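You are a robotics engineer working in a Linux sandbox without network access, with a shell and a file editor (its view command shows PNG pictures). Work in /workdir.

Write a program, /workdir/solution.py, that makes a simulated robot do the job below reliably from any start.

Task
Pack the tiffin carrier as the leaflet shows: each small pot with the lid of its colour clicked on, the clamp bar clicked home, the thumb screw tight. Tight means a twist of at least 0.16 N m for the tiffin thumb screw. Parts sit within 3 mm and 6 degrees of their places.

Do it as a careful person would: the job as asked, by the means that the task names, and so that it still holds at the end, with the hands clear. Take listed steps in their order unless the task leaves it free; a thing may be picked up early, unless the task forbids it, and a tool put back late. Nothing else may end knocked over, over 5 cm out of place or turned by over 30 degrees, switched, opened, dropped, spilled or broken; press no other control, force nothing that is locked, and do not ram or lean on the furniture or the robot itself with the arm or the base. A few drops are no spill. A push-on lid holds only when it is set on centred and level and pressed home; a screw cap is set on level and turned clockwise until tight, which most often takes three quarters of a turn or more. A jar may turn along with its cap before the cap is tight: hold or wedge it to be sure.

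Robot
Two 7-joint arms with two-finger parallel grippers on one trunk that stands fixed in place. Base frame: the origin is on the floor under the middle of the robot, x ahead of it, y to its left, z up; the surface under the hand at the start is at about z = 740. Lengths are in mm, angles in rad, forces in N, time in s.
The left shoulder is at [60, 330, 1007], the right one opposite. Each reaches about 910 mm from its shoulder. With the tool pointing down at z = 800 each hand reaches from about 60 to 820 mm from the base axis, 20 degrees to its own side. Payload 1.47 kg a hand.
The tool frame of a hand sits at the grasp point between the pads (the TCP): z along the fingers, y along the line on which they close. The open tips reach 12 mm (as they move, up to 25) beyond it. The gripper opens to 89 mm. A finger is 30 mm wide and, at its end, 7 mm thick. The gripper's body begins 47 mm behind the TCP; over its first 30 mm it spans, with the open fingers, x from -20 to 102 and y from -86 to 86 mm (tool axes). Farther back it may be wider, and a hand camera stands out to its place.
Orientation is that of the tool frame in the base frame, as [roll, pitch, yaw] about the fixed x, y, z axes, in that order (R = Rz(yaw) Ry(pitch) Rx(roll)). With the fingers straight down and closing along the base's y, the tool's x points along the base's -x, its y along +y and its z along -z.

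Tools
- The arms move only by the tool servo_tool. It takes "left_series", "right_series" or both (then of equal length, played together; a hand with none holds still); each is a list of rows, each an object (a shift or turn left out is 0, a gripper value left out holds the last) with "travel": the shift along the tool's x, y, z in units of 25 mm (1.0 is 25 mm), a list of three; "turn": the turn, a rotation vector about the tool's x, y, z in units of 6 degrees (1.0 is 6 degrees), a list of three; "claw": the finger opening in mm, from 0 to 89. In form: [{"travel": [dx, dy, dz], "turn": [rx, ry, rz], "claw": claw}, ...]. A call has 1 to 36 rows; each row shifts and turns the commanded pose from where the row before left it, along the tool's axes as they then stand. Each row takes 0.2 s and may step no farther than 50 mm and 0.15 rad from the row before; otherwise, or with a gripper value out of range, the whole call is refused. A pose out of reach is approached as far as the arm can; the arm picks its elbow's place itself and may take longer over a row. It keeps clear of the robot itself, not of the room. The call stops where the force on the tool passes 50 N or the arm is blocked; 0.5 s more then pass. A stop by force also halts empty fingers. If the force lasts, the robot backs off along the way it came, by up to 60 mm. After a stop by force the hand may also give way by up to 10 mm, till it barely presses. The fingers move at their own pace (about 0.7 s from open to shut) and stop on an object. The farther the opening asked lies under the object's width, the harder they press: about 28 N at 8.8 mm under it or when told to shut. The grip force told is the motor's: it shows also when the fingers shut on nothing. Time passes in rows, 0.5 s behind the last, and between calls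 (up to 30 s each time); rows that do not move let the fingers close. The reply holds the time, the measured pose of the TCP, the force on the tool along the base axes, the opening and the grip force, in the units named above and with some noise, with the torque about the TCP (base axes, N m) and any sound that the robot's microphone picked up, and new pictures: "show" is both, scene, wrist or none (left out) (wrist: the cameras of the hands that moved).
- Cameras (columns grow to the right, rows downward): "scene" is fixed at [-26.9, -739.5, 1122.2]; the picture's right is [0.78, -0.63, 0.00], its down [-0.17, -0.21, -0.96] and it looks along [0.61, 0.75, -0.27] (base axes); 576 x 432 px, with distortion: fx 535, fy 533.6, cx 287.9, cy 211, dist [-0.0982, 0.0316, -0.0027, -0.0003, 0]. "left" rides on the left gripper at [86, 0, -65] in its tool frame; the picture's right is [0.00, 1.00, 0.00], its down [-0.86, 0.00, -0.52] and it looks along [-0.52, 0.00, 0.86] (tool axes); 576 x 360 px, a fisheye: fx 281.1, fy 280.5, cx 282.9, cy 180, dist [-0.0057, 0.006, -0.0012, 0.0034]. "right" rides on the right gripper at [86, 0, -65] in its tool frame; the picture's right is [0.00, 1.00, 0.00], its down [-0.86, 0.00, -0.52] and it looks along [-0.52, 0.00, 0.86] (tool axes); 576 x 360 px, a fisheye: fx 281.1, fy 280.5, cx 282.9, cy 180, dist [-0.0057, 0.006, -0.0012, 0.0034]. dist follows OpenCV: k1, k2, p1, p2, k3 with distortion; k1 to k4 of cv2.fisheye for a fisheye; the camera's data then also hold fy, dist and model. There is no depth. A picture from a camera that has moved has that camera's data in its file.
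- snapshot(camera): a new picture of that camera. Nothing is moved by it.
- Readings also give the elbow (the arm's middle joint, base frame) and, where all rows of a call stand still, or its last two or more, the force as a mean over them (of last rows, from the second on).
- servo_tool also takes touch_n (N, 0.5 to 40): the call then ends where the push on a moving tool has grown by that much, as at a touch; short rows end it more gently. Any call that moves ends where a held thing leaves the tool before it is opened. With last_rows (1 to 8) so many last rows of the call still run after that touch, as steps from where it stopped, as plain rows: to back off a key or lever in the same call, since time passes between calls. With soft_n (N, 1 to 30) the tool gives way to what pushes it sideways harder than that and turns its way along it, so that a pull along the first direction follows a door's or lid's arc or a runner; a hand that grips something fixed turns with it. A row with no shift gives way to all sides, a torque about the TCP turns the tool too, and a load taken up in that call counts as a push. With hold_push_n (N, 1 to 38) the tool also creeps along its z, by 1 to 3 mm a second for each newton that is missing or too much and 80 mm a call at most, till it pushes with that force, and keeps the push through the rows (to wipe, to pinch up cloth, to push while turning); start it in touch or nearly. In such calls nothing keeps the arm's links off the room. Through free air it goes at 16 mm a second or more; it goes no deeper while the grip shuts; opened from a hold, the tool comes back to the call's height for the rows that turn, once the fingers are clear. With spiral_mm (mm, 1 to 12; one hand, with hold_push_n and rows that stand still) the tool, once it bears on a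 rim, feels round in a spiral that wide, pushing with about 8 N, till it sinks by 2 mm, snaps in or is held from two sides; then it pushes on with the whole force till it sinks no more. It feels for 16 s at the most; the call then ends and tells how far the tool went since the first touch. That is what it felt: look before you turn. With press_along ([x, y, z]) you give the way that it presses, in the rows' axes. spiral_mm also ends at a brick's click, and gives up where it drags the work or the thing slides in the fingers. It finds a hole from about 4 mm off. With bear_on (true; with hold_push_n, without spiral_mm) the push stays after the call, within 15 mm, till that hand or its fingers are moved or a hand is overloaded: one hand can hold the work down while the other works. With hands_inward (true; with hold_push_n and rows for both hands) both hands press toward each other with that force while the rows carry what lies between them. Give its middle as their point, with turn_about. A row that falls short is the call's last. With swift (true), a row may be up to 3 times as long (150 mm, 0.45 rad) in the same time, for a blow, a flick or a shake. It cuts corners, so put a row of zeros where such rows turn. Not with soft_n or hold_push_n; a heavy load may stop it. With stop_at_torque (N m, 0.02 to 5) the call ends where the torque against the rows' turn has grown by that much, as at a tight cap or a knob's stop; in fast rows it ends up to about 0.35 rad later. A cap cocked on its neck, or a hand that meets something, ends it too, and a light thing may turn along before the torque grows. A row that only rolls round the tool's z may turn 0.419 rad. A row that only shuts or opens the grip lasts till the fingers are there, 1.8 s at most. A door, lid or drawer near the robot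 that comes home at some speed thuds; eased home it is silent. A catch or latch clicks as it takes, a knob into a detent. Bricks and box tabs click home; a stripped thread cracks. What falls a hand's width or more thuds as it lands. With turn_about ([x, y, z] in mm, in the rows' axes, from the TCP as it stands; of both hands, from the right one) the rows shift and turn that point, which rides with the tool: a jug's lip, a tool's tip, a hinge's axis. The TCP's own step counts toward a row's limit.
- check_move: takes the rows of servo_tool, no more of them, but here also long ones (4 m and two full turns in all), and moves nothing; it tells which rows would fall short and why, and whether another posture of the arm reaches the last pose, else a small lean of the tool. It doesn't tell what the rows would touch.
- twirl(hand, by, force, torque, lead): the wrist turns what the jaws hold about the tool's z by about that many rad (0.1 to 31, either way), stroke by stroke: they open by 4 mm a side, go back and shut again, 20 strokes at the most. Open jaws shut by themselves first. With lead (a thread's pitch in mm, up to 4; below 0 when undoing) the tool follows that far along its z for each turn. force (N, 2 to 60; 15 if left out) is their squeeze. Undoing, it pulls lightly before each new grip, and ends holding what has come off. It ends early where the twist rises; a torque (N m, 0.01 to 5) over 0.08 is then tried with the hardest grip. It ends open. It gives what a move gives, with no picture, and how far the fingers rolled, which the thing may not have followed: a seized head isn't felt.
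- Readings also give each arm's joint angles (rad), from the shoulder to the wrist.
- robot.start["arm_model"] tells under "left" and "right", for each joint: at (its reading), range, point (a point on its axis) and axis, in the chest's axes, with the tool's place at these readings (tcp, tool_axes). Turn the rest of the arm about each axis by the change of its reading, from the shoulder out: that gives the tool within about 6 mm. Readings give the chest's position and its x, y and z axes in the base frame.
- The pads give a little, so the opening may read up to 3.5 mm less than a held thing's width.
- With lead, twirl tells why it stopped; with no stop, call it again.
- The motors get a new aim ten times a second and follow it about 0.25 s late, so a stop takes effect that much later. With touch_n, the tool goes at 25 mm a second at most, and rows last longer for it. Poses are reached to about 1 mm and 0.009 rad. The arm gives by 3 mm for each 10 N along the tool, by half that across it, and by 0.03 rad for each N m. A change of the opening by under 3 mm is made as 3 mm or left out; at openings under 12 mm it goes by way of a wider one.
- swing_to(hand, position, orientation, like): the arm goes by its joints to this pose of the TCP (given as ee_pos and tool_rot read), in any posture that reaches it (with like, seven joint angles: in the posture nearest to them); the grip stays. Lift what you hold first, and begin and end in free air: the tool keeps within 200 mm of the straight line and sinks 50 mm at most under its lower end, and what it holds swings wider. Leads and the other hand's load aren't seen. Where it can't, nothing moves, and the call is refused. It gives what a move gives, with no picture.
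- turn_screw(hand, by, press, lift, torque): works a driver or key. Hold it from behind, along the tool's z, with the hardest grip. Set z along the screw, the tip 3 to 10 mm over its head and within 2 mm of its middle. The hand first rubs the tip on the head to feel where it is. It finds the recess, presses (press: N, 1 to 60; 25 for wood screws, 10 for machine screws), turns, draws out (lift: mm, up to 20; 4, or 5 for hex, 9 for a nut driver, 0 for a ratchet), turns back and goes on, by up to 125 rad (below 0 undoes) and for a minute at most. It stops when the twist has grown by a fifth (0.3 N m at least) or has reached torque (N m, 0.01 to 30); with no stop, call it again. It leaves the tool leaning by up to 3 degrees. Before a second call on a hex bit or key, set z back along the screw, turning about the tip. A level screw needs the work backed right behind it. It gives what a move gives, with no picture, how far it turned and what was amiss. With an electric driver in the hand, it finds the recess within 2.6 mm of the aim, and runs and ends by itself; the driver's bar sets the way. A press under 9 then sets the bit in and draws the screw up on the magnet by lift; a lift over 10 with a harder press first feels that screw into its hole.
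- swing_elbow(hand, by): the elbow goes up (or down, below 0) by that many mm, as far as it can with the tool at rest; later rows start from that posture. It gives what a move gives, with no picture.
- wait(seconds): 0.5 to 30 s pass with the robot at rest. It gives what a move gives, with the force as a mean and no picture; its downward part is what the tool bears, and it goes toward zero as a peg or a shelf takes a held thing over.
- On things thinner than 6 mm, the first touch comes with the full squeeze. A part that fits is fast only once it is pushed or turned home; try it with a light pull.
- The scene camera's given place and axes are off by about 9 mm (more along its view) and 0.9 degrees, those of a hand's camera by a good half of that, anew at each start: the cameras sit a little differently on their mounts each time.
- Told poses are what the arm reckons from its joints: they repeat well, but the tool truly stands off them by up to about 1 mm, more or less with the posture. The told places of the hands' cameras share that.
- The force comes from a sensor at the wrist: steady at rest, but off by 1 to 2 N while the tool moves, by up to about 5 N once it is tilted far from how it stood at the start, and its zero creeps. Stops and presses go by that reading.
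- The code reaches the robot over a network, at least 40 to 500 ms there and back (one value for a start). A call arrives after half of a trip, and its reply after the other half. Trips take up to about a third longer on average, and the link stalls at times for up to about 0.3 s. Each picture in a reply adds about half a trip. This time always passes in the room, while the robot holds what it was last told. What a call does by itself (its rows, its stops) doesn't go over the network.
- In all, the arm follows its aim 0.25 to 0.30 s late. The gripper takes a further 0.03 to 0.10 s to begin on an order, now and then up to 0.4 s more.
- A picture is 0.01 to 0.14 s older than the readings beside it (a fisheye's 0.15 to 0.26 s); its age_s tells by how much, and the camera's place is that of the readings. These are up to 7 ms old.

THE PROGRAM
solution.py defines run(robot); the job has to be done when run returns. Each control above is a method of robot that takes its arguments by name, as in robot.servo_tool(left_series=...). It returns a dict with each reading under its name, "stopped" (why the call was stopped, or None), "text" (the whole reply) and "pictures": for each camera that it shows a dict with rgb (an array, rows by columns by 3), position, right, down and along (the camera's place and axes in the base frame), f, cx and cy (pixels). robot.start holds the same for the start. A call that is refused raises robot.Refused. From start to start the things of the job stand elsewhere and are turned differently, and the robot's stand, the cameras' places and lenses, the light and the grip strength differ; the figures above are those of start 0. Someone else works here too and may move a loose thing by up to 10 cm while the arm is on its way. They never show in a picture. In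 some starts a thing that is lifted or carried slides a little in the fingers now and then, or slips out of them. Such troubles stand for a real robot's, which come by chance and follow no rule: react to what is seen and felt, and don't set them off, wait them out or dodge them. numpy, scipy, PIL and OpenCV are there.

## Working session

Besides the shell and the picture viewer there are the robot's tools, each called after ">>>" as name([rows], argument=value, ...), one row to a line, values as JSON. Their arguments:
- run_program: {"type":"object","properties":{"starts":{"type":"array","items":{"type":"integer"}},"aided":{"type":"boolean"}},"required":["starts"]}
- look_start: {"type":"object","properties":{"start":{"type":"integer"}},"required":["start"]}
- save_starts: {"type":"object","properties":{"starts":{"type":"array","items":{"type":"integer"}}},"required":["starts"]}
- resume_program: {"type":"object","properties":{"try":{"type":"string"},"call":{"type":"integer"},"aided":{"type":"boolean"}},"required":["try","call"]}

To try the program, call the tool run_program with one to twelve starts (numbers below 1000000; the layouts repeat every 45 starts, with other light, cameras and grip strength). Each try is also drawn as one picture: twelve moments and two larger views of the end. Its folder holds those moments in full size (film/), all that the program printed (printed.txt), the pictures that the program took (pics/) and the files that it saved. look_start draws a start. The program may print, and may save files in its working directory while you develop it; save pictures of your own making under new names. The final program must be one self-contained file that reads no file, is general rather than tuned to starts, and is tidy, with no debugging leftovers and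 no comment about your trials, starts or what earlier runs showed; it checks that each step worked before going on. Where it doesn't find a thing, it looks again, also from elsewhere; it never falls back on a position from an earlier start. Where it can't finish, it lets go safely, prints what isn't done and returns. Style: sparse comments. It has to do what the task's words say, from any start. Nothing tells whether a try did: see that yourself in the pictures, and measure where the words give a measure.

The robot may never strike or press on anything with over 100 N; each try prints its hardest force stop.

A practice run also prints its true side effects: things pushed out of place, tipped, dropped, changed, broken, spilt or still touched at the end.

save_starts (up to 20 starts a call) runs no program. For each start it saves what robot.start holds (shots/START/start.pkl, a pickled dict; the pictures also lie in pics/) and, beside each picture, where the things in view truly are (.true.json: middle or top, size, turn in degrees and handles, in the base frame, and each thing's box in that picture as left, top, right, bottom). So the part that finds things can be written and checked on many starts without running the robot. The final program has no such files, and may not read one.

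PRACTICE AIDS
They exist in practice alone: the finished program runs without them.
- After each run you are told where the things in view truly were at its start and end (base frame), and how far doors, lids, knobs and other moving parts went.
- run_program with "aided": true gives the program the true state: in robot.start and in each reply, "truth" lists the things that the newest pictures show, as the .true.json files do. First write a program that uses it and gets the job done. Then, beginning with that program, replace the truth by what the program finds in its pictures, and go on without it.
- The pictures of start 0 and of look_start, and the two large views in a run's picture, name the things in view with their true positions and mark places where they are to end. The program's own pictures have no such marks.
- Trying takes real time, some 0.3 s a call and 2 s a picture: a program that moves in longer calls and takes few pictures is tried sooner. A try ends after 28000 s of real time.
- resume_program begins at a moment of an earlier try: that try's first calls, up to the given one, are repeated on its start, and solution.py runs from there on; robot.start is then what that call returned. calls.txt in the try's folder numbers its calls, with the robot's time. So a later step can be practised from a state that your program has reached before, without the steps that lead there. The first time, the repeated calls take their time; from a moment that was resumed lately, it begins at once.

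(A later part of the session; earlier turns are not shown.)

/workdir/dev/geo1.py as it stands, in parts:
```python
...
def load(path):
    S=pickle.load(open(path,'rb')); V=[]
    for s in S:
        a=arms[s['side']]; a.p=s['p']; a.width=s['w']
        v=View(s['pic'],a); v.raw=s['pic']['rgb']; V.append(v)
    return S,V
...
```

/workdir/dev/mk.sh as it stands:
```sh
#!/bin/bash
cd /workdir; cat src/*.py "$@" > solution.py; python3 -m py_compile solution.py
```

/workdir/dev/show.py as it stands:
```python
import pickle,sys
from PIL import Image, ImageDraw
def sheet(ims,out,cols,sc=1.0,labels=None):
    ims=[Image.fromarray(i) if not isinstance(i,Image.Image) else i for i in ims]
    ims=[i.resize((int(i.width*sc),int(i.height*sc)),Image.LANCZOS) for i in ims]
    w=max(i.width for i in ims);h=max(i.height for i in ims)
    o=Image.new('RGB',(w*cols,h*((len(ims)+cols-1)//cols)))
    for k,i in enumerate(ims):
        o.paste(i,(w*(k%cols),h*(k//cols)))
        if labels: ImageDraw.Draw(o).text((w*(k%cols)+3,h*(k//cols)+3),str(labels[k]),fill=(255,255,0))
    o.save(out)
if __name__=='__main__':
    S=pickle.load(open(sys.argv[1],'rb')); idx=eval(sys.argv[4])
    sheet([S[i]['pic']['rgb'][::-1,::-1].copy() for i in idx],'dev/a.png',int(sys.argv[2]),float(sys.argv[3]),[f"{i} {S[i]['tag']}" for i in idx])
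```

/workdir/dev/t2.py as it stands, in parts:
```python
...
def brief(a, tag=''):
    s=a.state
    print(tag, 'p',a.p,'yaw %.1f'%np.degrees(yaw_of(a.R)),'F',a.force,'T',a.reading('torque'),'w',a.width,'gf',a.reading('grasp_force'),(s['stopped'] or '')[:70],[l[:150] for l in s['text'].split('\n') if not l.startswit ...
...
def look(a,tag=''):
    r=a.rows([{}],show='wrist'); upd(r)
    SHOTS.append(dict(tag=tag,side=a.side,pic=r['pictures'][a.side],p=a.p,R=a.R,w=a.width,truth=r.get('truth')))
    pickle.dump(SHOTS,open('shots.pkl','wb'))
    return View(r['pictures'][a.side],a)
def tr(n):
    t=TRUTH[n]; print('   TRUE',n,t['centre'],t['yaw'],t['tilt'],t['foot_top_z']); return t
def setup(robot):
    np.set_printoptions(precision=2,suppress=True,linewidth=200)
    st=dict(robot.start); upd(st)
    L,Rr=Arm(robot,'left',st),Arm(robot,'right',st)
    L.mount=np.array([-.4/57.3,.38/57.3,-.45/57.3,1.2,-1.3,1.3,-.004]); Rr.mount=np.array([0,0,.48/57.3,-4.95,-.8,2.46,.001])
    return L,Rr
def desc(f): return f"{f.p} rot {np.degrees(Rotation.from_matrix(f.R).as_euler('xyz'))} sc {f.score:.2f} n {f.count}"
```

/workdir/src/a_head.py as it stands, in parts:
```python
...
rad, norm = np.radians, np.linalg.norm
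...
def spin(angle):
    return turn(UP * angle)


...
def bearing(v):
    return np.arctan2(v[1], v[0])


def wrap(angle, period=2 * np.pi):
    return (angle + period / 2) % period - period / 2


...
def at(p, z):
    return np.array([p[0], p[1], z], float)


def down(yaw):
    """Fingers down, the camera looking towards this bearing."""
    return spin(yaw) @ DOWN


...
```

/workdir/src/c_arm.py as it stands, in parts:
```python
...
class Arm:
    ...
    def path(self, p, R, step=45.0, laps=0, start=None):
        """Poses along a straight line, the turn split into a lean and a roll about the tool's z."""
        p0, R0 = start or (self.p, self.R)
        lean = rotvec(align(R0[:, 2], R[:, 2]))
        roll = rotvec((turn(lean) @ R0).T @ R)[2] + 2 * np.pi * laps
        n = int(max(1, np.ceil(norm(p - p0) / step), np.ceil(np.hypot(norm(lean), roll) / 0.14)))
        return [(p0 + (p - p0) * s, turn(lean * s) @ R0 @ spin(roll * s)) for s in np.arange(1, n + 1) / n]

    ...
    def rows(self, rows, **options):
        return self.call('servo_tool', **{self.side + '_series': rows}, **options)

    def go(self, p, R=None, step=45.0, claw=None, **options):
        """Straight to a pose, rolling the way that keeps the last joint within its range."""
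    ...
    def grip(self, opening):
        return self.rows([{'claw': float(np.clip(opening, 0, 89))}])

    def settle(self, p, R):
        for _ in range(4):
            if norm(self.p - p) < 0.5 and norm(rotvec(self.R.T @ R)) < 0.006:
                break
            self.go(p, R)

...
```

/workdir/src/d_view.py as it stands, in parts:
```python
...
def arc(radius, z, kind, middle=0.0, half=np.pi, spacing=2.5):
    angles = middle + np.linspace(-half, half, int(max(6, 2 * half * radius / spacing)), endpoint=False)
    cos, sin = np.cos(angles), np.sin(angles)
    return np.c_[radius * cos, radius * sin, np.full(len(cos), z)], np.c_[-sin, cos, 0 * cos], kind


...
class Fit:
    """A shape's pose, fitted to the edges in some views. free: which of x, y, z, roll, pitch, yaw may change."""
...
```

View /workdir/start0/pics/000_scene.png

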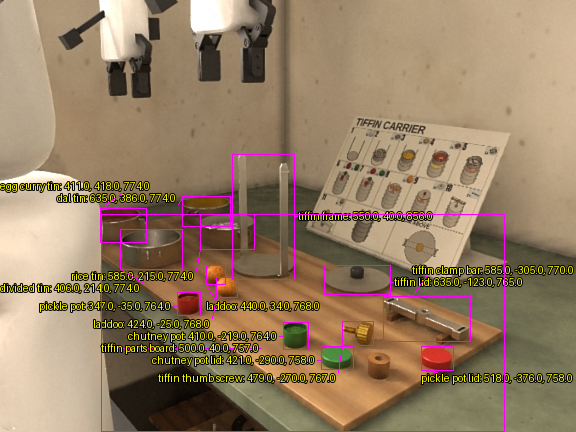

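```bash
cd /workdir; cat dev/leaf.py; cat dev/geo3.py | head -50; cat shots/1/pics/000_scene.json; python3 -c "
import json
print(json.dumps(json.load(open('shots/1/pics/000_scene.true.json')))[:1500])"
```

```text
exec(open('dev/geo1.py').read())
import json
from PIL import Image
arms['left'].mount=pickle.load(open('dev/mount1.pkl','rb'))['left']
def ld(n):
    j=json.load(open(f'runs/004_start1/pics/{n}_left.json')); j['rgb']=np.array(Image.open(f'runs/004_start1/pics/{n}_left.png').convert('RGB'))
    a=arms['left']; R=np.array([j[k] for k in('right','down','along')]).T@CAMERA_AXES.T
    a.p=np.array(j['position'])-R@CAMERA_AT; a.width=89
    v=View(j,a); v.raw=j['rgb']; return v
V=[ld(n) for n in('012','014','016')]
sift=cv2.SIFT_create()
F=[sift.detectAndCompute(cv2.resize(cv2.cvtColor(v.raw,cv2.COLOR_RGB2GRAY),None,fx=2,fy=2),None) for v in V]
P=[]
for a,b in((1,2),):
    m=[x[0] for x in cv2.BFMatcher().knnMatch(F[a][1],F[b][1],k=2) if x[0].distance<.7*x[1].distance]
    pa=np.array([F[a][0][x.queryIdx].pt for x in m])/2-.25; pb=np.array([F[b][0][x.trainIdx].pt for x in m])/2-.25
    for ra,rb in zip(V[a].ray(pa),V[b].ray(pb)):
        t,r,_,_=np.linalg.lstsq(np.c_[ra,-rb],V[b].eye-V[a].eye,rcond=None)
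        if len(r) and r[0]<2 and 60<t[0]<400: P.append(V[a].eye+ra*t[0])
P=np.array(P)
c=least_squares(lambda c:P[:,0]-c[0]-c[1]*(P[:,1]-50)-c[2]*(P[:,2]-870),[720,0,.6],loss='cauchy').x; print(len(P),c)
n=unit(np.array([1,-c[1],-c[2]])); u=unit(np.cross(n,UP)); w=np.cross(u,n); o=np.array([c[0],50,870])
ims=[]
for v,px in zip(V,[(305,222),(312,222),(297,222)]):
    r=v.ray(np.array([575-px[0],359-px[1]],float)); q=v.eye+r*((o-v.eye)@n)/(r@n)
    k=12
    X,Y=np.meshgrid(np.arange(-25,25,1/k),np.arange(-40,40,1/k))
    uv=v.project(q+X[...,None]*u-Y[...,None]*w).astype(np.float32); ims.append(cv2.remap(v.raw,uv[...,0],uv[...,1],cv2.INTER_CUBIC))
im=np.hstack(ims)
for x in range(0,1800,50):
    for y in range(0,960,50): cv2.circle(im,(x,y),1,(0,0,255),-1)
cv2.imwrite('dev/a.png',im[...,::-1])
exec(open('dev/geo1.py').read())
S,V=load('runs/005_start1/shots.pkl')
for s,m in pickle.load(open('dev/mount1.pkl','rb')).items(): arms[s].mount=m
ims=[plan(V[i],[340,-295],30,774,5,5) for i in (5,8,14,15,16,17)]
ims+=[plan(V[i],[463,-55.5],30,777,5,5) for i in (5,19,20,21,22,24)]
sheet(ims,'dev/a.png',6)
{"position": [72.8, -745.1, 1227.4], "right": [0.908, -0.4189, 0.0], "down": [-0.1913, -0.4148, -0.8896], "along": [0.3726, 0.8078, -0.4568], "f": 490.1, "cx": 287.9, "cy": 211.0, "fy": 488.9, "dist": [-0.0982, 0.0316, -0.0027, -0.0003, 0], "model": "radial", "age_s": 0.105}{"time_s": 0.0, "things": [{"name": "rice tin", "centre": [543.0, 249.0, 774.0], "size": [142.0, 118.0, 45.0], "yaw": 177.0, "tilt": 0, "foot_top_z": [752.0, 797.0], "box": [270, 156, 327, 189]}, {"name": "dal tin", "centre": [512.0, 433.0, 774.0], "size": [142.0, 118.0, 45.0], "yaw": -154.0, "tilt": 0, "foot_top_z": [752.0, 797.0], "box": [238, 137, 275, 166]}, {"name": "egg curry tin", "centre": [310.0, 513.0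, 774.0], "size": [142.0, 118.0, 45.0], "yaw": -103.0, "tilt": 0, "foot_top_z": [752.0, 797.0], "box": [156, 139, 202, 169]}, {"name": "divided tin", "centre": [320.0, 265.0, 774.0], "size": [142.0, 118.0, 45.0], "yaw": -90.0, "tilt": 0, "foot_top_z": [752.0, 797.0], "box": [182, 168, 234, 204]}, {"name": "chutney pot", "centre": [267.0, 128.0, 764.0], "size": [34.0, 34.0, 24.0], "yaw": 131.0, "tilt": 0, "foot_top_z": [752.0, 776.0], "box": [194, 210, 212, 228]}, {"name": "laddoo", "centre": [288.0, -330.0, 768.0], "size": [34.0, 34.0, 32.0], "yaw": 47.0, "tilt": 0, "foot_top_z": [752.0, 784.0], "box": [301, 346, 327, 373]}, {"name": "pickle pot", "centre": [329.0, -164.0, 764.0], "size": [34.0, 34.0, 24.0], "yaw": -161.0, "tilt": 0, "foot_top_z": [752.0, 776.0], "box": [279, 275, 300, 299]}, {"name": "laddoo", "centre": [321.0, 9.0, 768.0], "size": [34.0, 34.0, 32.0], "yaw": 168.0, "tilt": 0, "foot_top_z": [752.0, 784.0], "box": [239, 229, 257, 247]}, {"name": "tiffin lid", "centre": [463.0, -56.0, 765.0], "size": [117.0, 117.0, 26.0], "yaw": 86.0, "tilt": 0, "foot_top
```

```bash
cd /workdir; cat > dev/leaf2.py <<'E'
import json,numpy as np,cv2,sys,pickle
from PIL import Image
sys.path.insert(0,'dev'); from show import sheet
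ims=[];labs=[]
for s in range(20):
    j=json.load(open(f'shots/{s}/pics/000_scene.json')); rgb=pickle.load(open(f'shots/{s}/start.pkl','rb'))['pictures']['scene']['rgb']
    t=[t for t in json.load(open(f'shots/{s}/pics/000_scene.true.json'))['things'] if 'leaflet' in t['name']]
    if not t: continue
    t=t[0]; y=np.radians(t['yaw']); u=np.array([np.cos(y),np.sin(y),0]); back=np.array([-np.sin(y),np.cos(y),0]); w=back*.5+[0,0,.866]
    c=np.array(t['centre'])-back*15
    X,Y=np.meshgrid(np.arange(-220,220,1/1.1),np.arange(-165,165,1/1.1))
    P=c+X[...,None]*u-Y[...,None]*w
    d=(P-j['position'])@np.array([j['right'],j['down'],j['along']]).T
    uv=cv2.projectPoints(d.reshape(-1,3),np.zeros(3),np.zeros(3),np.array([[j['f'],0,j['cx']],[0,j['fy'],j['cy']],[0,0,1]]),np.array(j['dist'],float))[0].reshape(*X.shape,2).astype(np.float32)
    ims.append(cv2.remap(rgb,uv[...,0],uv[...,1],cv2.INTER_CUBIC)); labs.append(s)
sheet(ims[:10],'dev/a.png',4,1,labs[:10]); sheet(ims[10:],'dev/b.png',4,1,labs[10:])
E
python3 dev/leaf2.py
```

```text
Traceback (most recent call last):
  File "/workdir/dev/leaf2.py", line 16, in <module>
    sheet(ims[:10],'dev/a.png',4,1,labs[:10]); sheet(ims[10:],'dev/b.png',4,1,labs[10:])
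                                               ~~~~~^^^^^^^^^^^^^^^^^^^^^^^^^^^^^^^^^^^^
  File "/workdir/dev/show.py", line 6, in sheet
    w=max(i.width for i in ims);h=max(i.height for i in ims)
ValueError: max() iterable argument is empty
```

View /workdir/dev/a.png

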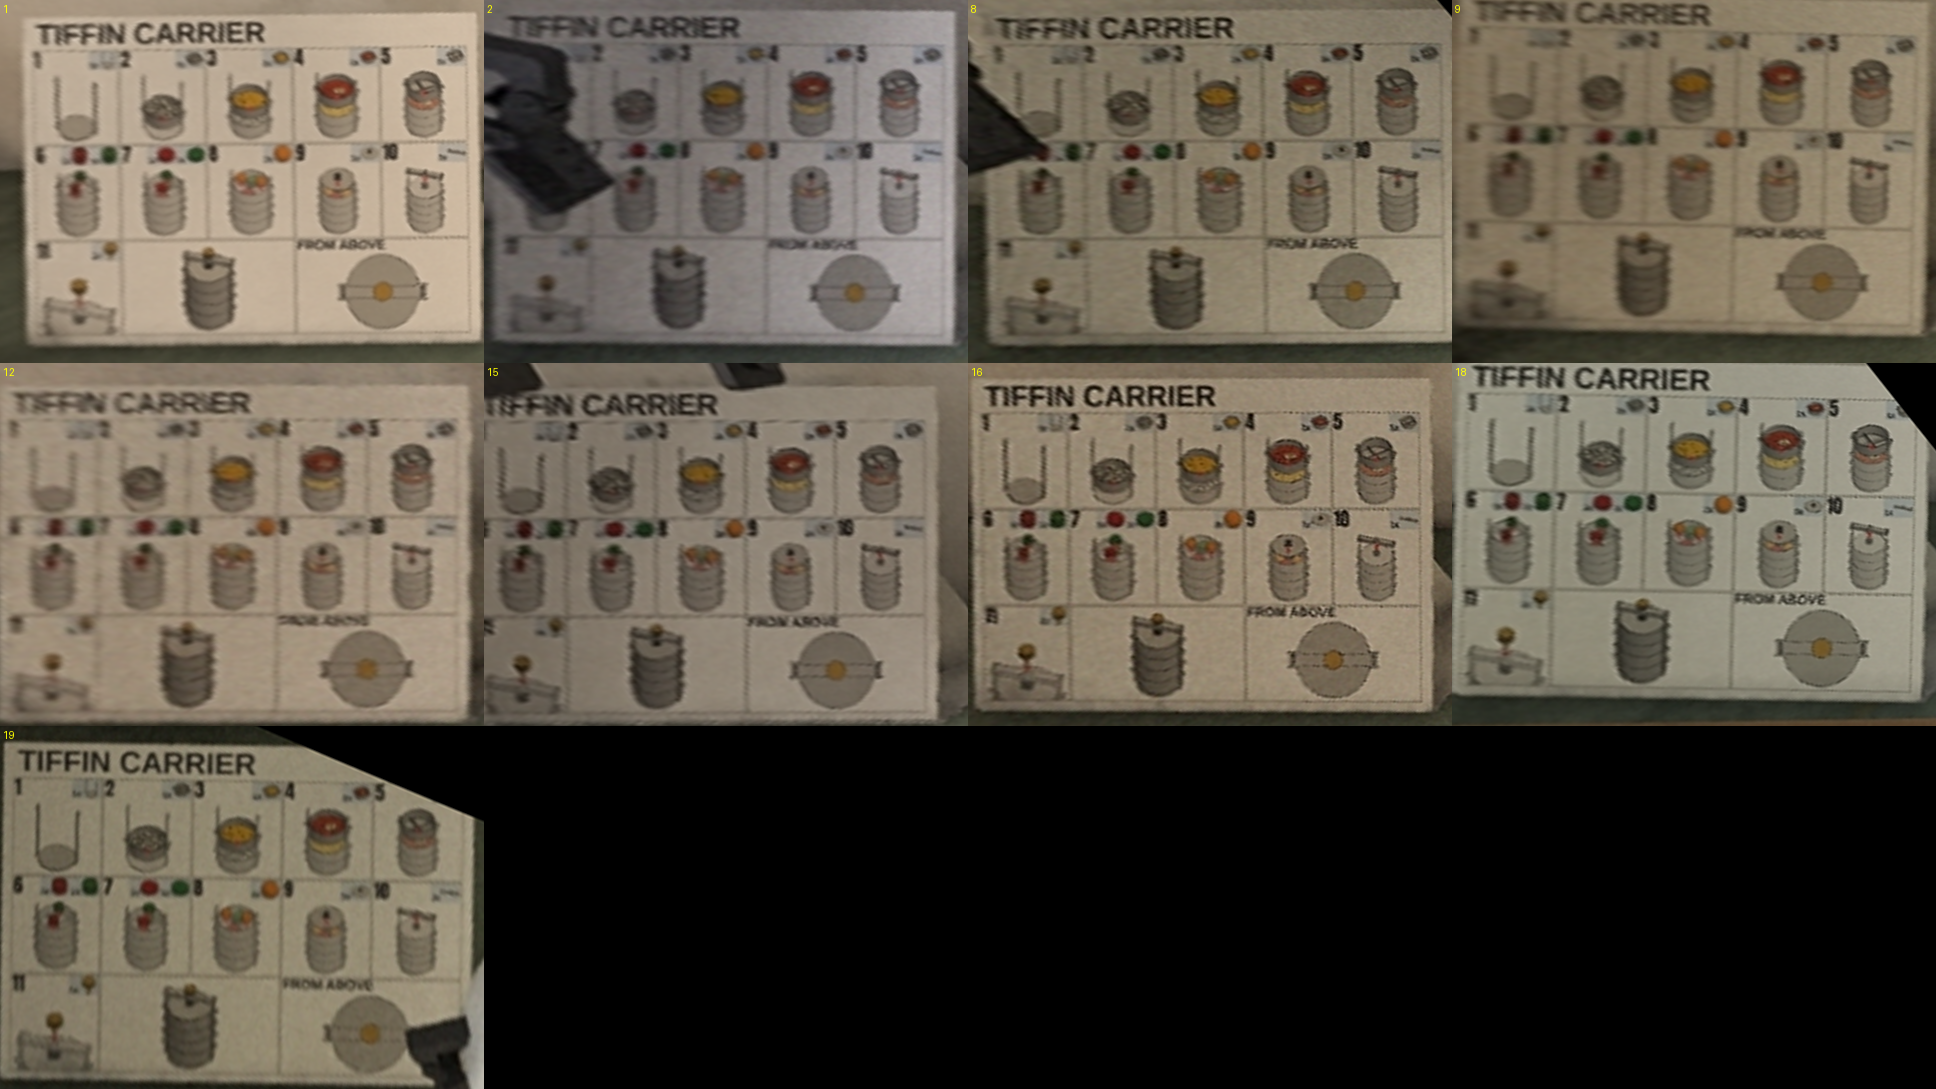

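View /workdir/dev/b.png

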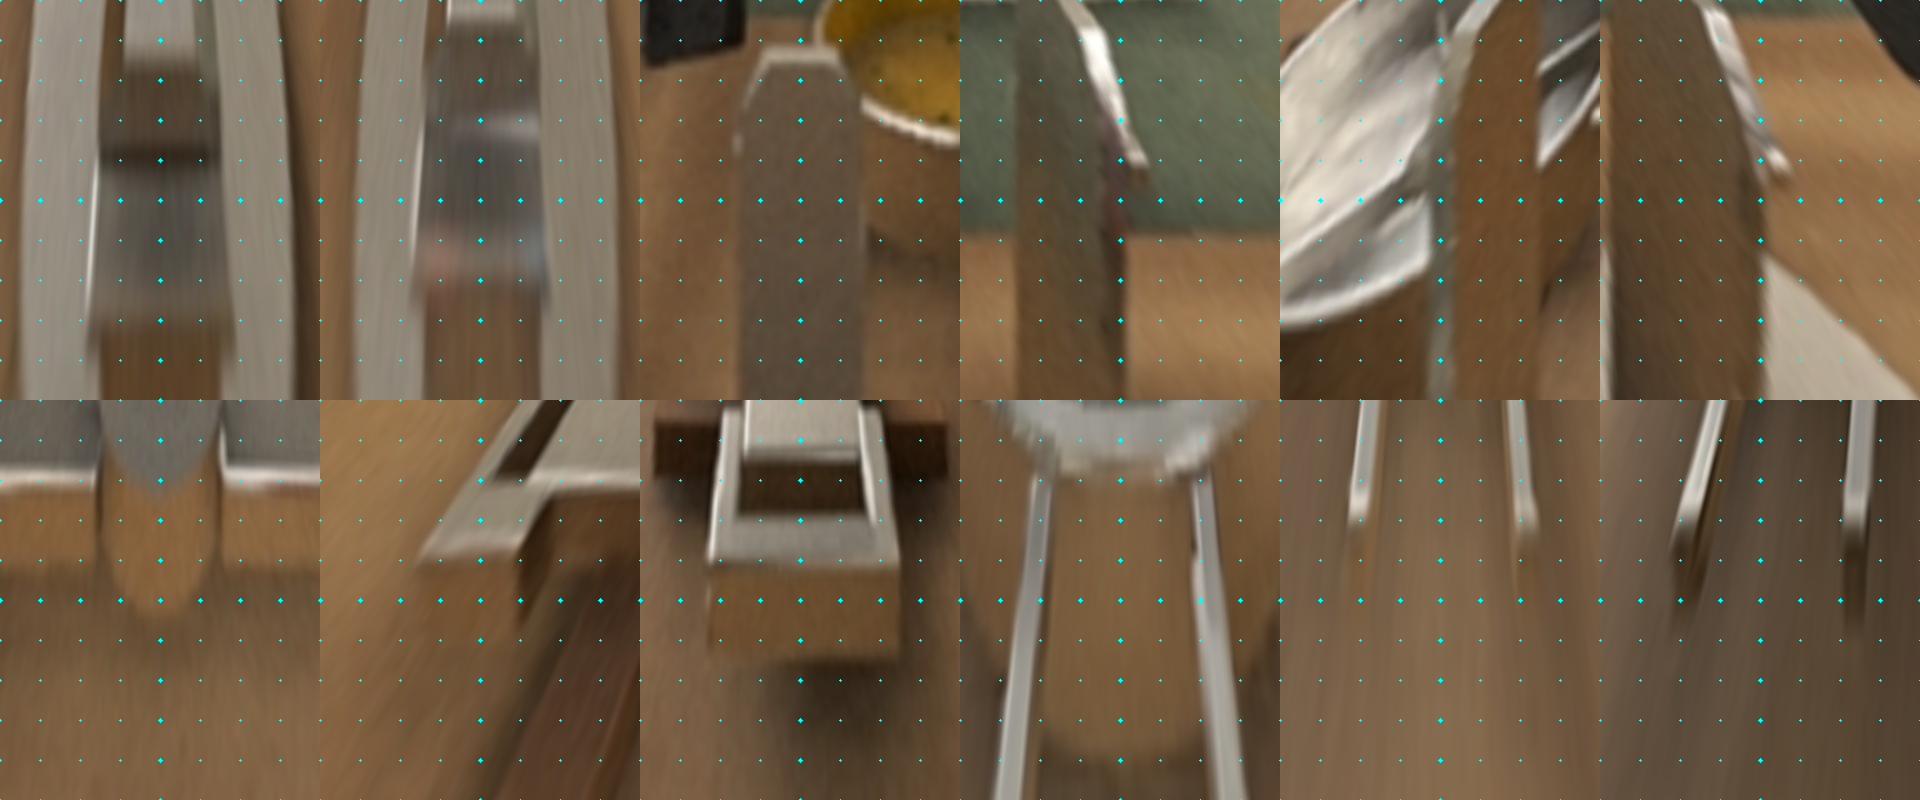

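```bash
cd /workdir; cat > dev/t4.py <<'E'
def roll_of(a,p,yaw): return wrap(yaw-bearing(p-a.shoulder)-np.pi)
def run(robot):
    L,a=setup(robot)
    F=np.array([450.7,89.7,752.])
    a.go([380,-100,1020],down(rad(180))); look(a,'survey')
    a.go([400,60,1020],down(rad(180))); look(a,'survey')
    for name,s in (('pickle pot',-1),('chutney pot',1)):
        t=tr(name); c=at(t['centre'],752)
        R=down(rad(180))
        a.go(at(c,1010),R,claw=56); a.go(at(c,850),R)
        v=look(a,'pre'); t=tr(name); c=at(t['centre'],752)
        f=Fit([v],pot_shape,c,None,'xy'); print(name,desc(f))
        g=f.p-R[:,0]*6*s
        a.go(at(g,815),R); a.go(at(g,752+16.5+24.6),R,step=5,touch_n=4); a.settle(at(g,752+16.5+24.6),R); brief(a,'down')
        a.grip(29); brief(a,'grip')
        hp=a.R.T@(f.p-a.p)
        a.go(at(a.p,1010),step=35); brief(a,'up')
        T=F+[33*s,0,0]
        a.go(at(T,965)-R@hp,R,step=35)
        v=look(a,'hover'); f=Fit([v],pot_shape,a.p+a.R@hp,None,'xyz'); print('hover',desc(f),a.p+a.R@hp); tr(name)
        hp[:2]=(a.R.T@(f.p-a.p))[:2]
        a.go(at(T,930)-R@hp,R); a.settle(at(T,930)-R@hp,R)
        a.go(at(T,886)-R@hp,R,step=3,touch_n=3); brief(a,'low'); a.settle(at(T,886)-R@hp,R)
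        a.go(at(T,874)-R@hp,R,step=.7,touch_n=2); brief(a,'seat'); print('bottom',(a.p+a.R@hp))
        v=look(a,'seat'); tr(name)
        a.grip(39); brief(a,'open')
        a.go(at(a.p,985),step=15); v=look(a,'after'); tr(name)
        f=Fit([v],pot_shape,at(T,879.5),None,'xy'); print('after',desc(f))
        a.go(at(a.p,1010))
E
dev/mk.sh dev/t2.py dev/t4.py
```

```text
(no output)
```

>>> resume_program(try="runs/007_start1", call=94, aided=true)

```text
start 1: the program ran to its end; ended at 252 s after 52 calls; force stops 0; side effects: none; picture: runs/008_start1/film.png
truly, at the start (base frame, mm): rice tin middle [543.0, 249.0, 774.0], turned 177.0 degrees; dal tin middle [512.0, 433.0, 774.0], turned -154.0 degrees; egg curry tin middle [310.0, 513.0, 774.0], turned -103.0 degrees; divided tin middle [320.0, 265.0, 774.0], turned -90.0 degrees; chutney pot middle [267.0, 128.0, 764.0], turned 131.0 degrees; laddoo middle [288.0, -330.0, 768.0], turned 47.0 degrees; pickle pot middle [329.0, -164.0, 764.0], turned -161.0 degrees; laddoo middle [321.0, 9.0, 768.0], turned 168.0 degrees; tiffin lid middle [463.0, -56.0, 765.0], turned 86.0 degrees; chutney pot lid middle [247.0, 6.0, 758.0], turned 12.0 degrees; pickle pot lid middle [417.0, -276.0, 758.0], turned -28.0 degrees; tiffin clamp bar middle [485.0, -255.0, 770.0], turned -90.0 degrees; tiffin thumb screw middle [273.0, -255.0, 767.0], turned 116.0 degrees; tiffin frame middle [450.0, 90.0, 856.0], turned -90.0 degrees; tiffin parts board middle [400.0, 90.0, 757.0], turned -90.0 degrees; tiffin leaflet middle [737.0, 22.0, 873.0], turned -89.0 degrees
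truly, at the end (base frame, mm): rice tin middle [451.0, 89.0, 780.0], turned 90.0 degrees; dal tin middle [451.0, 89.0, 820.0], turned 90.0 degrees; egg curry tin middle [451.0, 90.0, 860.0], turned 90.0 degrees; divided tin middle [451.0, 90.0, 900.0], turned -90.0 degrees; chutney pot middle [485.0, 90.0, 895.0], turned 131.0 degrees; laddoo middle [288.0, -330.0, 768.0], turned 47.0 degrees; pickle pot middle [419.0, 90.0, 895.0], turned -162.0 degrees; laddoo middle [321.0, 9.0, 768.0], turned 168.0 degrees; tiffin lid middle [463.0, -56.0, 765.0], turned 86.0 degrees; chutney pot lid middle [247.0, 6.0, 758.0], turned 12.0 degrees; pickle pot lid middle [417.0, -276.0, 758.0], turned -28.0 degrees; tiffin clamp bar middle [485.0, -255.0, 770.0], turned -90.0 degrees; tiffin thumb screw middle [275.0, -254.0, 767.0], turned 26.0 degrees; tiffin frame middle [450.0, 90.0, 856.0], turned -90.0 degrees; tiffin parts board middle [400.0, 90.0, 757.0], turned -90.0 degrees; tiffin leaflet middle [737.0, 22.0, 873.0], turned -89.0 degrees
   TRUE pickle pot [329.0, -164.0, 764.0] -161.0 0 [752.0, 776.0]
   TRUE pickle pot [329.0, -164.0, 764.0] -161.0 0 [752.0, 776.0]
pickle pot [ 328.44 -163.86  752.  ] rot [0. 0. 0.] sc 0.67 n 90
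down p [ 334.4 -164.   793.2] yaw -180.0 F [0.  0.1 0.3] T [-0.02 -0.01  0.  ] w 55.9 gf 0.2  []
grip p [ 334.  -163.9  792.9] yaw -180.0 F [ 0.1 -0.1  0.2] T [0.01 0.01 0.  ] w 34.0 gf 18.0  []
up p [ 334.4 -164.9 1010.8] yaw -180.0 F [-0.1 -0.1 -0.5] T [0.01 0.   0.  ] w 34.0 gf 18.6  []
hover [417.36  89.86 965.34] rot [0. 0. 0.] sc 0.86 n 55 [417.85  90.22 964.84]
   TRUE pickle pot [419.0, 90.0, 977.0] -161.0 1 [965.0, 989.0]
low p [424.6  89.6 927. ] yaw -180.0 F [ 0.5 -0.1 -0.1] T [0.01 0.06 0.  ] w 34.0 gf 18.7  []
seat p [424.   89.6 924.1] yaw -180.0 F [ 0.2 -0.3  0. ] T [0.01 0.02 0.  ] w 34.0 gf 18.1 stopped in row 6 (right hand): the force on the tool changed by as muc []
bottom [417.58  89.58 883.25]
   TRUE pickle pot [419.0, 90.0, 895.0] -161.0 1 [883.0, 907.0]
open p [424.   89.7 924.1] yaw -180.0 F [ 0.2 -0.2 -0.3] T [0.02 0.02 0.  ] w 38.9 gf 0.0  []
   TRUE pickle pot [419.0, 90.0, 895.0] -162.0 0 [883.0, 907.0]
after [417.24  89.6  879.5 ] rot [0. 0. 0.] sc 0.55 n 90
   TRUE chutney pot [267.0, 128.0, 764.0] 131.0 0 [752.0, 776.0]
   TRUE chutney pot [267.0, 128.0, 764.0] 131.0 0 [752.0, 776.0]
chutney pot [266.18 128.15 752.  ] rot [0. 0. 0.] sc 0.56 n 90
down p [260.2 129.  793.4] yaw -180.0 F [ 0.  -0.2 -0.3] T [ 0.03  0.   -0.01] w 55.6 gf 0.1  []
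grip p [260.1 129.  793.4] yaw -180.0 F [ 0.1 -0.4 -0.3] T [ 0.05  0.   -0.01] w 34.0 gf 16.2  []
up p [ 260.6  128.5 1010.5] yaw -180.0 F [ 0.2 -0.3 -0.7] T [ 0.04  0.03 -0.01] w 34.0 gf 16.5  []
hover [483.45  90.54 964.84] rot [0. 0. 0.] sc 0.73 n 55 [483.68  89.85 964.  ]
   TRUE chutney pot [485.0, 91.0, 976.0] 131.0 0 [964.0, 988.0]
low p [478.1  90.2 927.4] yaw -180.0 F [ 0.3 -0.5 -0.5] T [0.06 0.04 0.  ] w 34.0 gf 16.4  []
seat p [478.2  90.2 924.2] yaw -180.0 F [ 0.2 -0.1  0.2] T [0.02 0.   0.  ] w 34.0 gf 15.9 stopped in row 8 (right hand): the force on the tool changed by as muc []
bottom [484.05  90.04 882.8 ]
   TRUE chutney pot [485.0, 90.0, 895.0] 131.0 0 [883.0, 907.0]
open p [478.2  90.2 924.2] yaw -180.0 F [ 0.1 -0.3 -0.2] T [0.03 0.01 0.  ] w 38.9 gf 0.1  []
   TRUE chutney pot [485.0, 90.0, 895.0] 131.0 0 [883.0, 907.0]
after [481.78  90.96 879.5 ] rot [0. 0. 0.] sc 0.48 n 90
```

```bash
cd /workdir; python3 dev/show.py runs/008_start1/shots.pkl 3 1.1 "[0,1,2,3,4,5,7,8,9]"
```

```text
(no output)
```

View /workdir/dev/a.png

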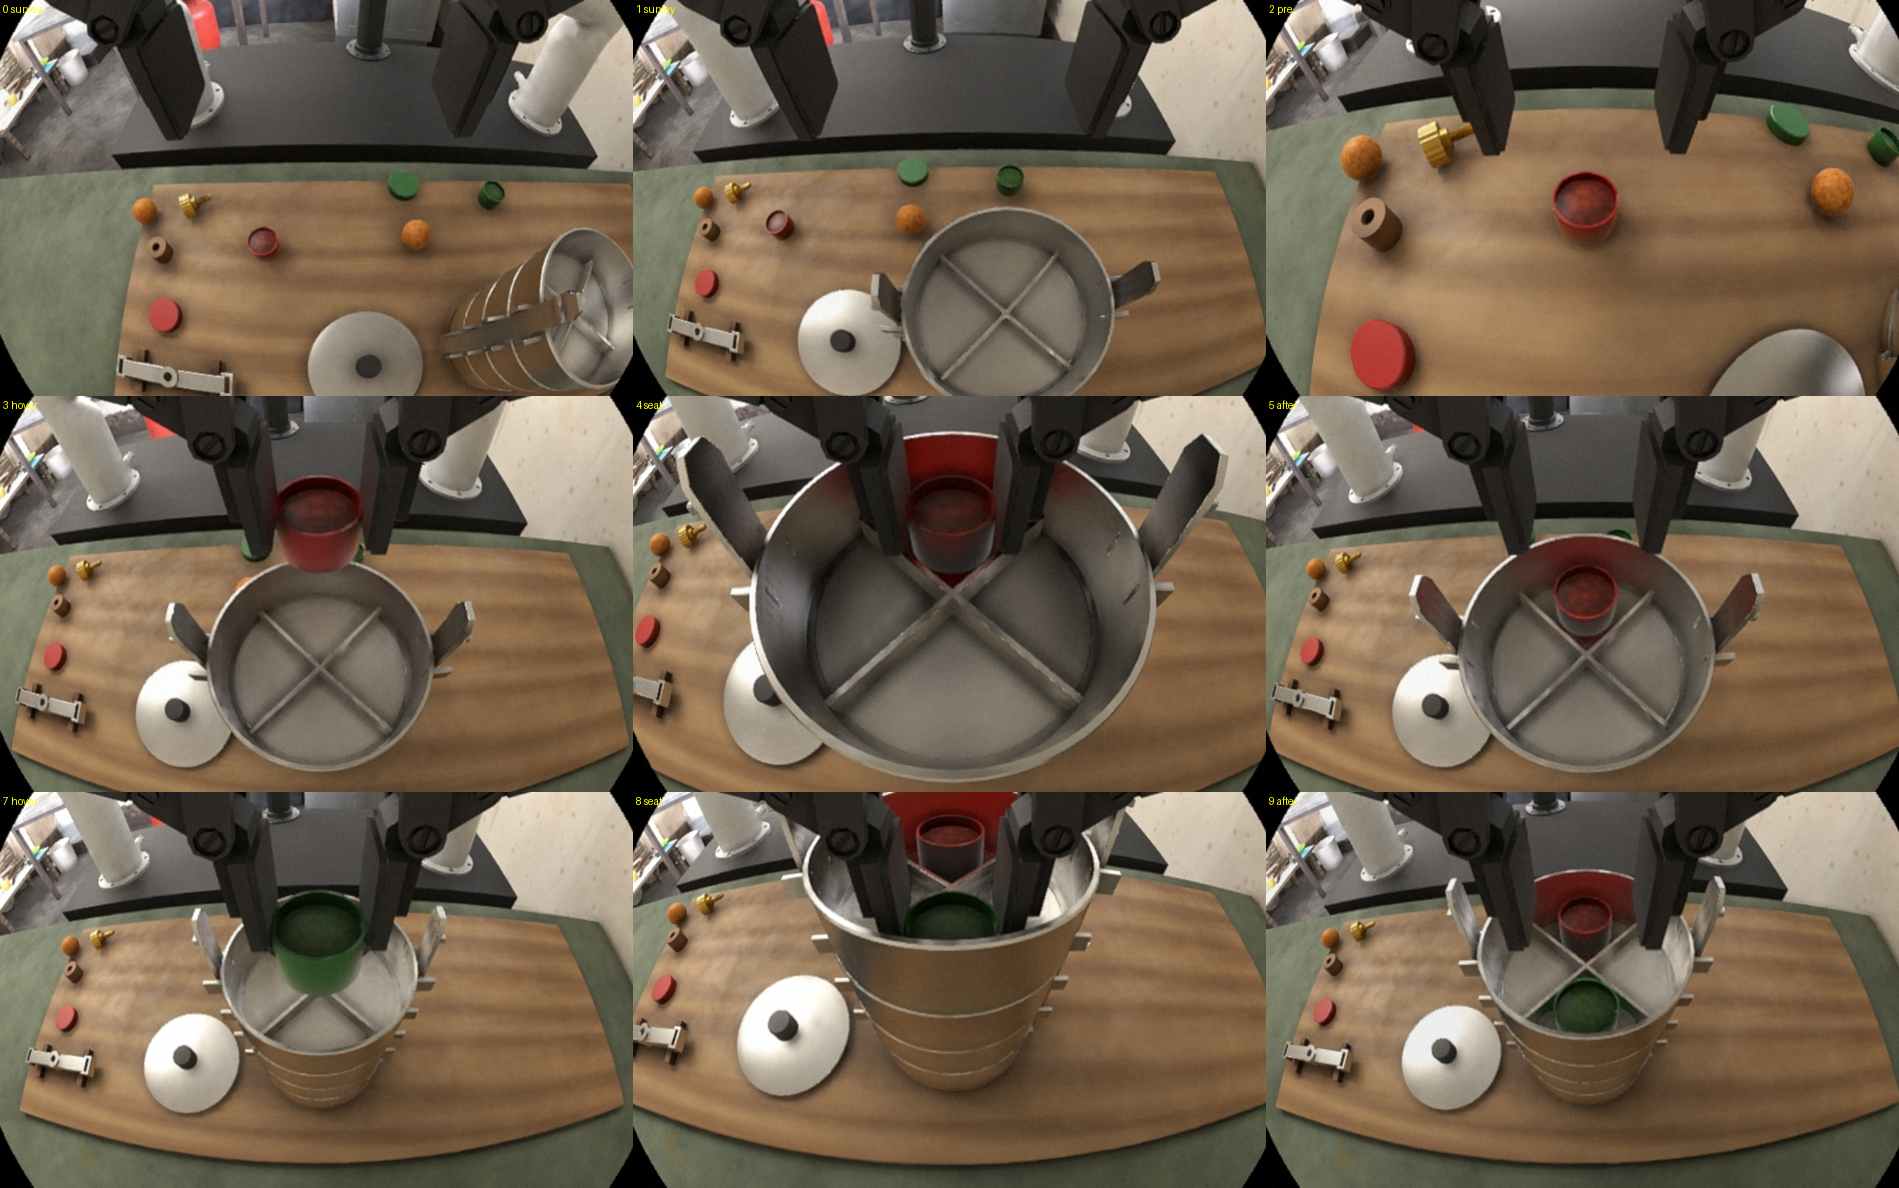

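```bash
cd /workdir; tail -2 runs/008_start1/calls.txt; cat > dev/t5.py <<'E'
def run(robot):
    L,a=setup(robot)
    F=np.array([450.7,89.7,752.])
    rim=lambda e:[arc(16.2,24,'ridge',spacing=1.2)]
    R=down(rad(180))
    a.go(at(F+[-50,0,0],985),R,claw=80); v=look(a,'pots')
    P={}
    for name,s in (('pickle pot',-1),('chutney pot',1)):
        f=Fit([v],rim,at(F+[33*s,0,0],883),None,'xy',(4,2.5,2)); print(name,desc(f)); tr(name); P[name]=f.p
    f=Fit([v],tin_shape,at(F,878),spin(rad(90)),'xyc'); print('tin',desc(f))
    a.go(at(a.p,1010)); a.go([380,-100,1020],down(rad(180))); look(a,'survey')
    for name,s in (('pickle pot',-1),('chutney pot',1)):
        t=tr(name+' lid'); c=at(t['centre'],752)
        a.go(at(c,1010),R,claw=60); a.go(at(c,850),R)
        v=look(a,'pre'); t=tr(name+' lid'); c=at(t['centre'],752)
        f=Fit([v],cap_shape,c,None,'xy'); print(name,desc(f))
        g=f.p-R[:,0]*5*s
        a.go(at(g,800),R); a.go(at(g,752+2.5+24),R,step=5,touch_n=4); a.settle(at(g,752+2.5+24),R); brief(a,'down')
        a.grip(33); brief(a,'grip')
        hp=a.R.T@(f.p-a.p)
        a.go(at(a.p,1010),step=35); brief(a,'up')
        T=P[name]
        a.go(at(T,975)-R@hp,R,step=35)
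        v=look(a,'hover'); f=Fit([v],cap_shape,a.p+a.R@hp,None,'xyz'); print('hover',desc(f),a.p+a.R@hp); tr(name+' lid')
        f=Fit([v],cap_shape,a.p+a.R@hp,None,'xy'); print('hover',desc(f),a.p+a.R@hp)
        hp[:2]=(a.R.T@(f.p-a.p))[:2]
        a.go(at(T,930)-R@hp,R); a.settle(at(T,930)-R@hp,R)
        a.go(at(T,911)-R@hp,R,step=3,touch_n=3); brief(a,'low'); a.settle(at(T,911)-R@hp,R)
        a.go(at(T,894)-R@hp,R,step=.7,touch_n=2); brief(a,'touch'); print('bottom',(a.p+a.R@hp))
        v=look(a,'touch'); tr(name+' lid'); tr(name)
        for n in (8,15,22,30):
            r=a.rows([{}]*6,hold_push_n=n); brief(a,f'push {n}'); print('bottom',(a.p+a.R@hp))
            if 'click' in r['text']: print(r['text']); break
        v=look(a,'pushed'); tr(name+' lid'); tr(name)
        a.grip(44); brief(a,'open')
        a.go(at(a.p,985),step=15); v=look(a,'after'); tr(name+' lid'); tr(name)
        a.go(at(a.p,1010))
E
dev/mk.sh dev/t2.py dev/t5.py
```

```text
145 251.0 s servo_tool
146 251.9 s servo_tool
```

>>> resume_program(try="runs/008_start1", call=146, aided=true)

```text
start 1: the program ran to its end; ended at 338 s after 58 calls; force stops 0; side effects: none; picture: runs/009_start1/film.png
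truly, at the start (base frame, mm): rice tin middle [543.0, 249.0, 774.0], turned 177.0 degrees; dal tin middle [512.0, 433.0, 774.0], turned -154.0 degrees; egg curry tin middle [310.0, 513.0, 774.0], turned -103.0 degrees; divided tin middle [320.0, 265.0, 774.0], turned -90.0 degrees; chutney pot middle [267.0, 128.0, 764.0], turned 131.0 degrees; laddoo middle [288.0, -330.0, 768.0], turned 47.0 degrees; pickle pot middle [329.0, -164.0, 764.0], turned -161.0 degrees; laddoo middle [321.0, 9.0, 768.0], turned 168.0 degrees; tiffin lid middle [463.0, -56.0, 765.0], turned 86.0 degrees; chutney pot lid middle [247.0, 6.0, 758.0], turned 12.0 degrees; pickle pot lid middle [417.0, -276.0, 758.0], turned -28.0 degrees; tiffin clamp bar middle [485.0, -255.0, 770.0], turned -90.0 degrees; tiffin thumb screw middle [273.0, -255.0, 767.0], turned 116.0 degrees; tiffin frame middle [450.0, 90.0, 856.0], turned -90.0 degrees; tiffin parts board middle [400.0, 90.0, 757.0], turned -90.0 degrees; tiffin leaflet middle [737.0, 22.0, 873.0], turned -89.0 degrees
truly, at the end (base frame, mm): rice tin middle [452.0, 91.0, 780.0], turned 90.0 degrees; dal tin middle [451.0, 90.0, 820.0], turned 90.0 degrees; egg curry tin middle [452.0, 91.0, 860.0], turned 90.0 degrees; divided tin middle [451.0, 91.0, 900.0], turned -90.0 degrees; chutney pot middle [486.0, 91.0, 895.0], turned 131.0 degrees; laddoo middle [288.0, -330.0, 768.0], turned 47.0 degrees; pickle pot middle [420.0, 91.0, 895.0], turned -162.0 degrees; laddoo middle [321.0, 9.0, 768.0], turned 168.0 degrees; tiffin lid middle [463.0, -56.0, 765.0], turned 86.0 degrees; chutney pot lid middle [486.0, 91.0, 905.0], turned 14.0 degrees; pickle pot lid middle [420.0, 91.0, 905.0], turned -26.0 degrees; tiffin clamp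 bar middle [485.0, -255.0, 770.0], turned -90.0 degrees; tiffin thumb screw middle [275.0, -254.0, 767.0], turned 26.0 degrees; tiffin frame middle [450.0, 91.0, 856.0], turned -90.0 degrees; tiffin parts board middle [400.0, 90.0, 757.0], turned -90.0 degrees; tiffin leaflet middle [737.0, 22.0, 873.0], turned -89.0 degrees
0 p [425.2  92.  919. ] yaw -180.2 F [-5.9 -7.3 30.3] T [-0.33  0.14 -0.13] w 39.7 gf 16.9  []
bottom [420.55  92.04 892.03]
   TRUE pickle pot lid [420.0, 92.0, 905.0] -28.0 0 [899.0, 910.0]
   TRUE pickle pot [420.0, 92.0, 895.0] -162.0 0 [883.0, 907.0]
open p [425.7  92.1 919.4] yaw -180.2 F [ 0.2 -0.2 -0.2] T [ 0.02  0.04 -0.01] w 43.5 gf 0.1  []
   TRUE pickle pot lid [419.0, 90.0, 905.0] -26.0 0 [899.0, 911.0]
   TRUE pickle pot [419.0, 91.0, 895.0] -162.0 0 [883.0, 907.0]
   TRUE chutney pot lid [247.0, 6.0, 758.0] 12.0 0 [752.0, 763.0]
   TRUE chutney pot lid [247.0, 6.0, 758.0] 12.0 0 [752.0, 763.0]
chutney pot [246.78   6.3  752.  ] rot [0. 0. 0.] sc 0.86 n 72
down p [242.    6.2 778.5] yaw -179.9 F [ 0.2 -0.3 -0.3] T [ 0.04  0.01 -0.01] w 59.7 gf 0.1  []
grip p [241.9   5.5 778.7] yaw -179.9 F [ 0.  -0.2 -0.3] T [0.03 0.   0.  ] w 38.9 gf 16.7  []
up p [ 241.7    4.6 1009.5] yaw -179.9 F [ 0.1 -0.1 -0.4] T [ 0.    0.   -0.01] w 38.9 gf 16.5  []
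hover [484.41  88.54 975.77] rot [0. 0. 0.] sc 0.97 n 43 [484.28  89.62 975.21]
   TRUE chutney pot lid [484.0, 88.0, 981.0] 12.0 1 [975.0, 987.0]
hover [483.99  88.53 975.21] rot [0. 0. 0.] sc 0.94 n 43 [484.28  89.62 975.21]
low p [480.1  89.9 937.7] yaw -180.0 F [ 0.4 -0.3 -0.5] T [ 0.03  0.06 -0.01] w 38.9 gf 16.7  []
touch p [480.4  90.4 926.1] yaw -180.0 F [ 0.6 -0.3  0.2] T [0.02 0.06 0.  ] w 38.9 gf 16.8 stopped in row 21 (right hand): the force on the tool changed by as mu []
bottom [484.88  90.18 899.39]
   TRUE chutney pot lid [485.0, 90.0, 905.0] 12.0 0 [899.0, 911.0]
   TRUE chutney pot [485.0, 90.0, 895.0] 131.0 0 [883.0, 907.0]
push 8 p [480.9  90.9 925.7] yaw -180.0 F [-0.4 -0.8  7.4] T [-0.03  0.04  0.  ] w 38.9 gf 15.9  []
bottom [485.51  90.79 899.01]
push 15 p [481.3  91.8 922.9] yaw -180.2 F [-0.6 -2.2 14.4] T [-0.02  0.02 -0.02] w 38.1 gf 15.3  []
bottom [486.07  91.81 896.24]
push 22 p [482.   92.2 919.3] yaw -180.2 F [-1.6 -3.3 20.9] T [-0.15  0.18  0.03] w 38.1 gf 15.3  []
bottom [486.77  92.16 892.64]
push 30 p [482.2  92.6 919.2] yaw -180.1 F [-5.1 -7.3 31.3] T [-0.3   0.35  0.05] w 38.1 gf 15.0  []
bottom [486.97  92.57 892.54]
   TRUE chutney pot lid [487.0, 93.0, 905.0] 15.0 0 [899.0, 910.0]
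   TRUE chutney pot [487.0, 93.0, 895.0] 131.0 0 [883.0, 907.0]
open p [481.6  92.7 919.5] yaw -180.1 F [ 0.4 -0.5 -0.3] T [0.07 0.06 0.  ] w 43.5 gf 0.1  []
   TRUE chutney pot lid [486.0, 91.0, 905.0] 14.0 0 [899.0, 911.0]
   TRUE chutney pot [486.0, 91.0, 895.0] 131.0 0 [883.0, 907.0]
```

```bash
cd /workdir; head -32 runs/009_start1/printed.txt; python3 dev/show.py runs/009_start1/shots.pkl 3 1.1 "[0,3,4,5,6,8,9,10,11]"
```

```text
pickle pot [418.45  89.32 883.  ] rot [0. 0. 0.] sc 0.56 n 84
   TRUE pickle pot [419.0, 90.0, 895.0] -162.0 0 [883.0, 907.0]
chutney pot [484.35  90.05 883.  ] rot [0. 0. 0.] sc 0.61 n 61
   TRUE chutney pot [485.0, 90.0, 895.0] 131.0 0 [883.0, 907.0]
tin [450.4   90.09 878.  ] rot [ 0.    0.   89.14] sc 0.77 n 150
   TRUE pickle pot lid [417.0, -276.0, 758.0] -28.0 0 [752.0, 763.0]
   TRUE pickle pot lid [417.0, -276.0, 758.0] -28.0 0 [752.0, 763.0]
pickle pot [ 417.47 -276.08  752.  ] rot [0. 0. 0.] sc 0.87 n 72
down p [ 422.3 -276.   778.8] yaw -179.9 F [-0.2 -0.5 -0.3] T [ 0.06 -0.03  0.01] w 59.7 gf 0.0  []
grip p [ 422.3 -276.   778.9] yaw -179.9 F [-0.1 -0.4 -0.4] T [ 0.04 -0.02  0.  ] w 39.7 gf 16.9  []
up p [ 421.8 -276.9 1009.5] yaw -179.9 F [-0.2 -0.2 -0.3] T [ 0.02 -0.03 -0.01] w 39.7 gf 16.4  []
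hover [418.67  89.4  976.06] rot [0. 0. 0.] sc 0.96 n 47 [418.55  89.46 975.69]
   TRUE pickle pot lid [418.0, 89.0, 981.0] -28.0 0 [976.0, 987.0]
hover [418.32  89.41 975.69] rot [0. 0. 0.] sc 0.94 n 47 [418.55  89.46 975.69]
low p [423.3  89.1 937.3] yaw -179.9 F [ 0.1 -0.1 -0.3] T [ 0.    0.01 -0.01] w 39.7 gf 16.7  []
touch p [423.   89.4 926.2] yaw -179.9 F [ 0.1 -0.3  0.2] T [ 0.04  0.01 -0.01] w 39.7 gf 16.3 stopped in row 19 (right hand): the force on the tool changed by as mu []
bottom [417.97  89.28 899.29]
   TRUE pickle pot lid [418.0, 89.0, 905.0] -28.0 0 [899.0, 911.0]
   TRUE pickle pot [418.0, 89.0, 895.0] -162.0 0 [883.0, 907.0]
push 8 p [423.9  90.5 925.9] yaw -179.9 F [-0.9 -1.7  8.4] T [-0.01  0.11  0.  ] w 39.7 gf 17.1  []
bottom [418.92  90.41 898.98]
push 15 p [424.8  91.1 923.8] yaw -179.9 F [-1.8 -2.1 12.9] T [-0.01  0.11  0.  ] w 39.7 gf 16.8  []
bottom [419.93  91.15 896.86]
push 22 p [425.   91.5 919.2] yaw -180.0 F [-3.4 -4.6 22.6] T [-0.19  0.11 -0.06] w 39.7 gf 16.7  []
bottom [420.27  91.52 892.24]
push 30 p [425.2  92.  919. ] yaw -180.2 F [-5.9 -7.3 30.3] T [-0.33  0.14 -0.13] w 39.7 gf 16.9  []
bottom [420.55  92.04 892.03]
   TRUE pickle pot lid [420.0, 92.0, 905.0] -28.0 0 [899.0, 910.0]
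   TRUE pickle pot [420.0, 92.0, 895.0] -162.0 0 [883.0, 907.0]
open p [425.7  92.1 919.4] yaw -180.2 F [ 0.2 -0.2 -0.2] T [ 0.02  0.04 -0.01] w 43.5 gf 0.1  []
   TRUE pickle pot lid [419.0, 90.0, 905.0] -26.0 0 [899.0, 911.0]
   TRUE pickle pot [419.0, 91.0, 895.0] -162.0 0 [883.0, 907.0]
```

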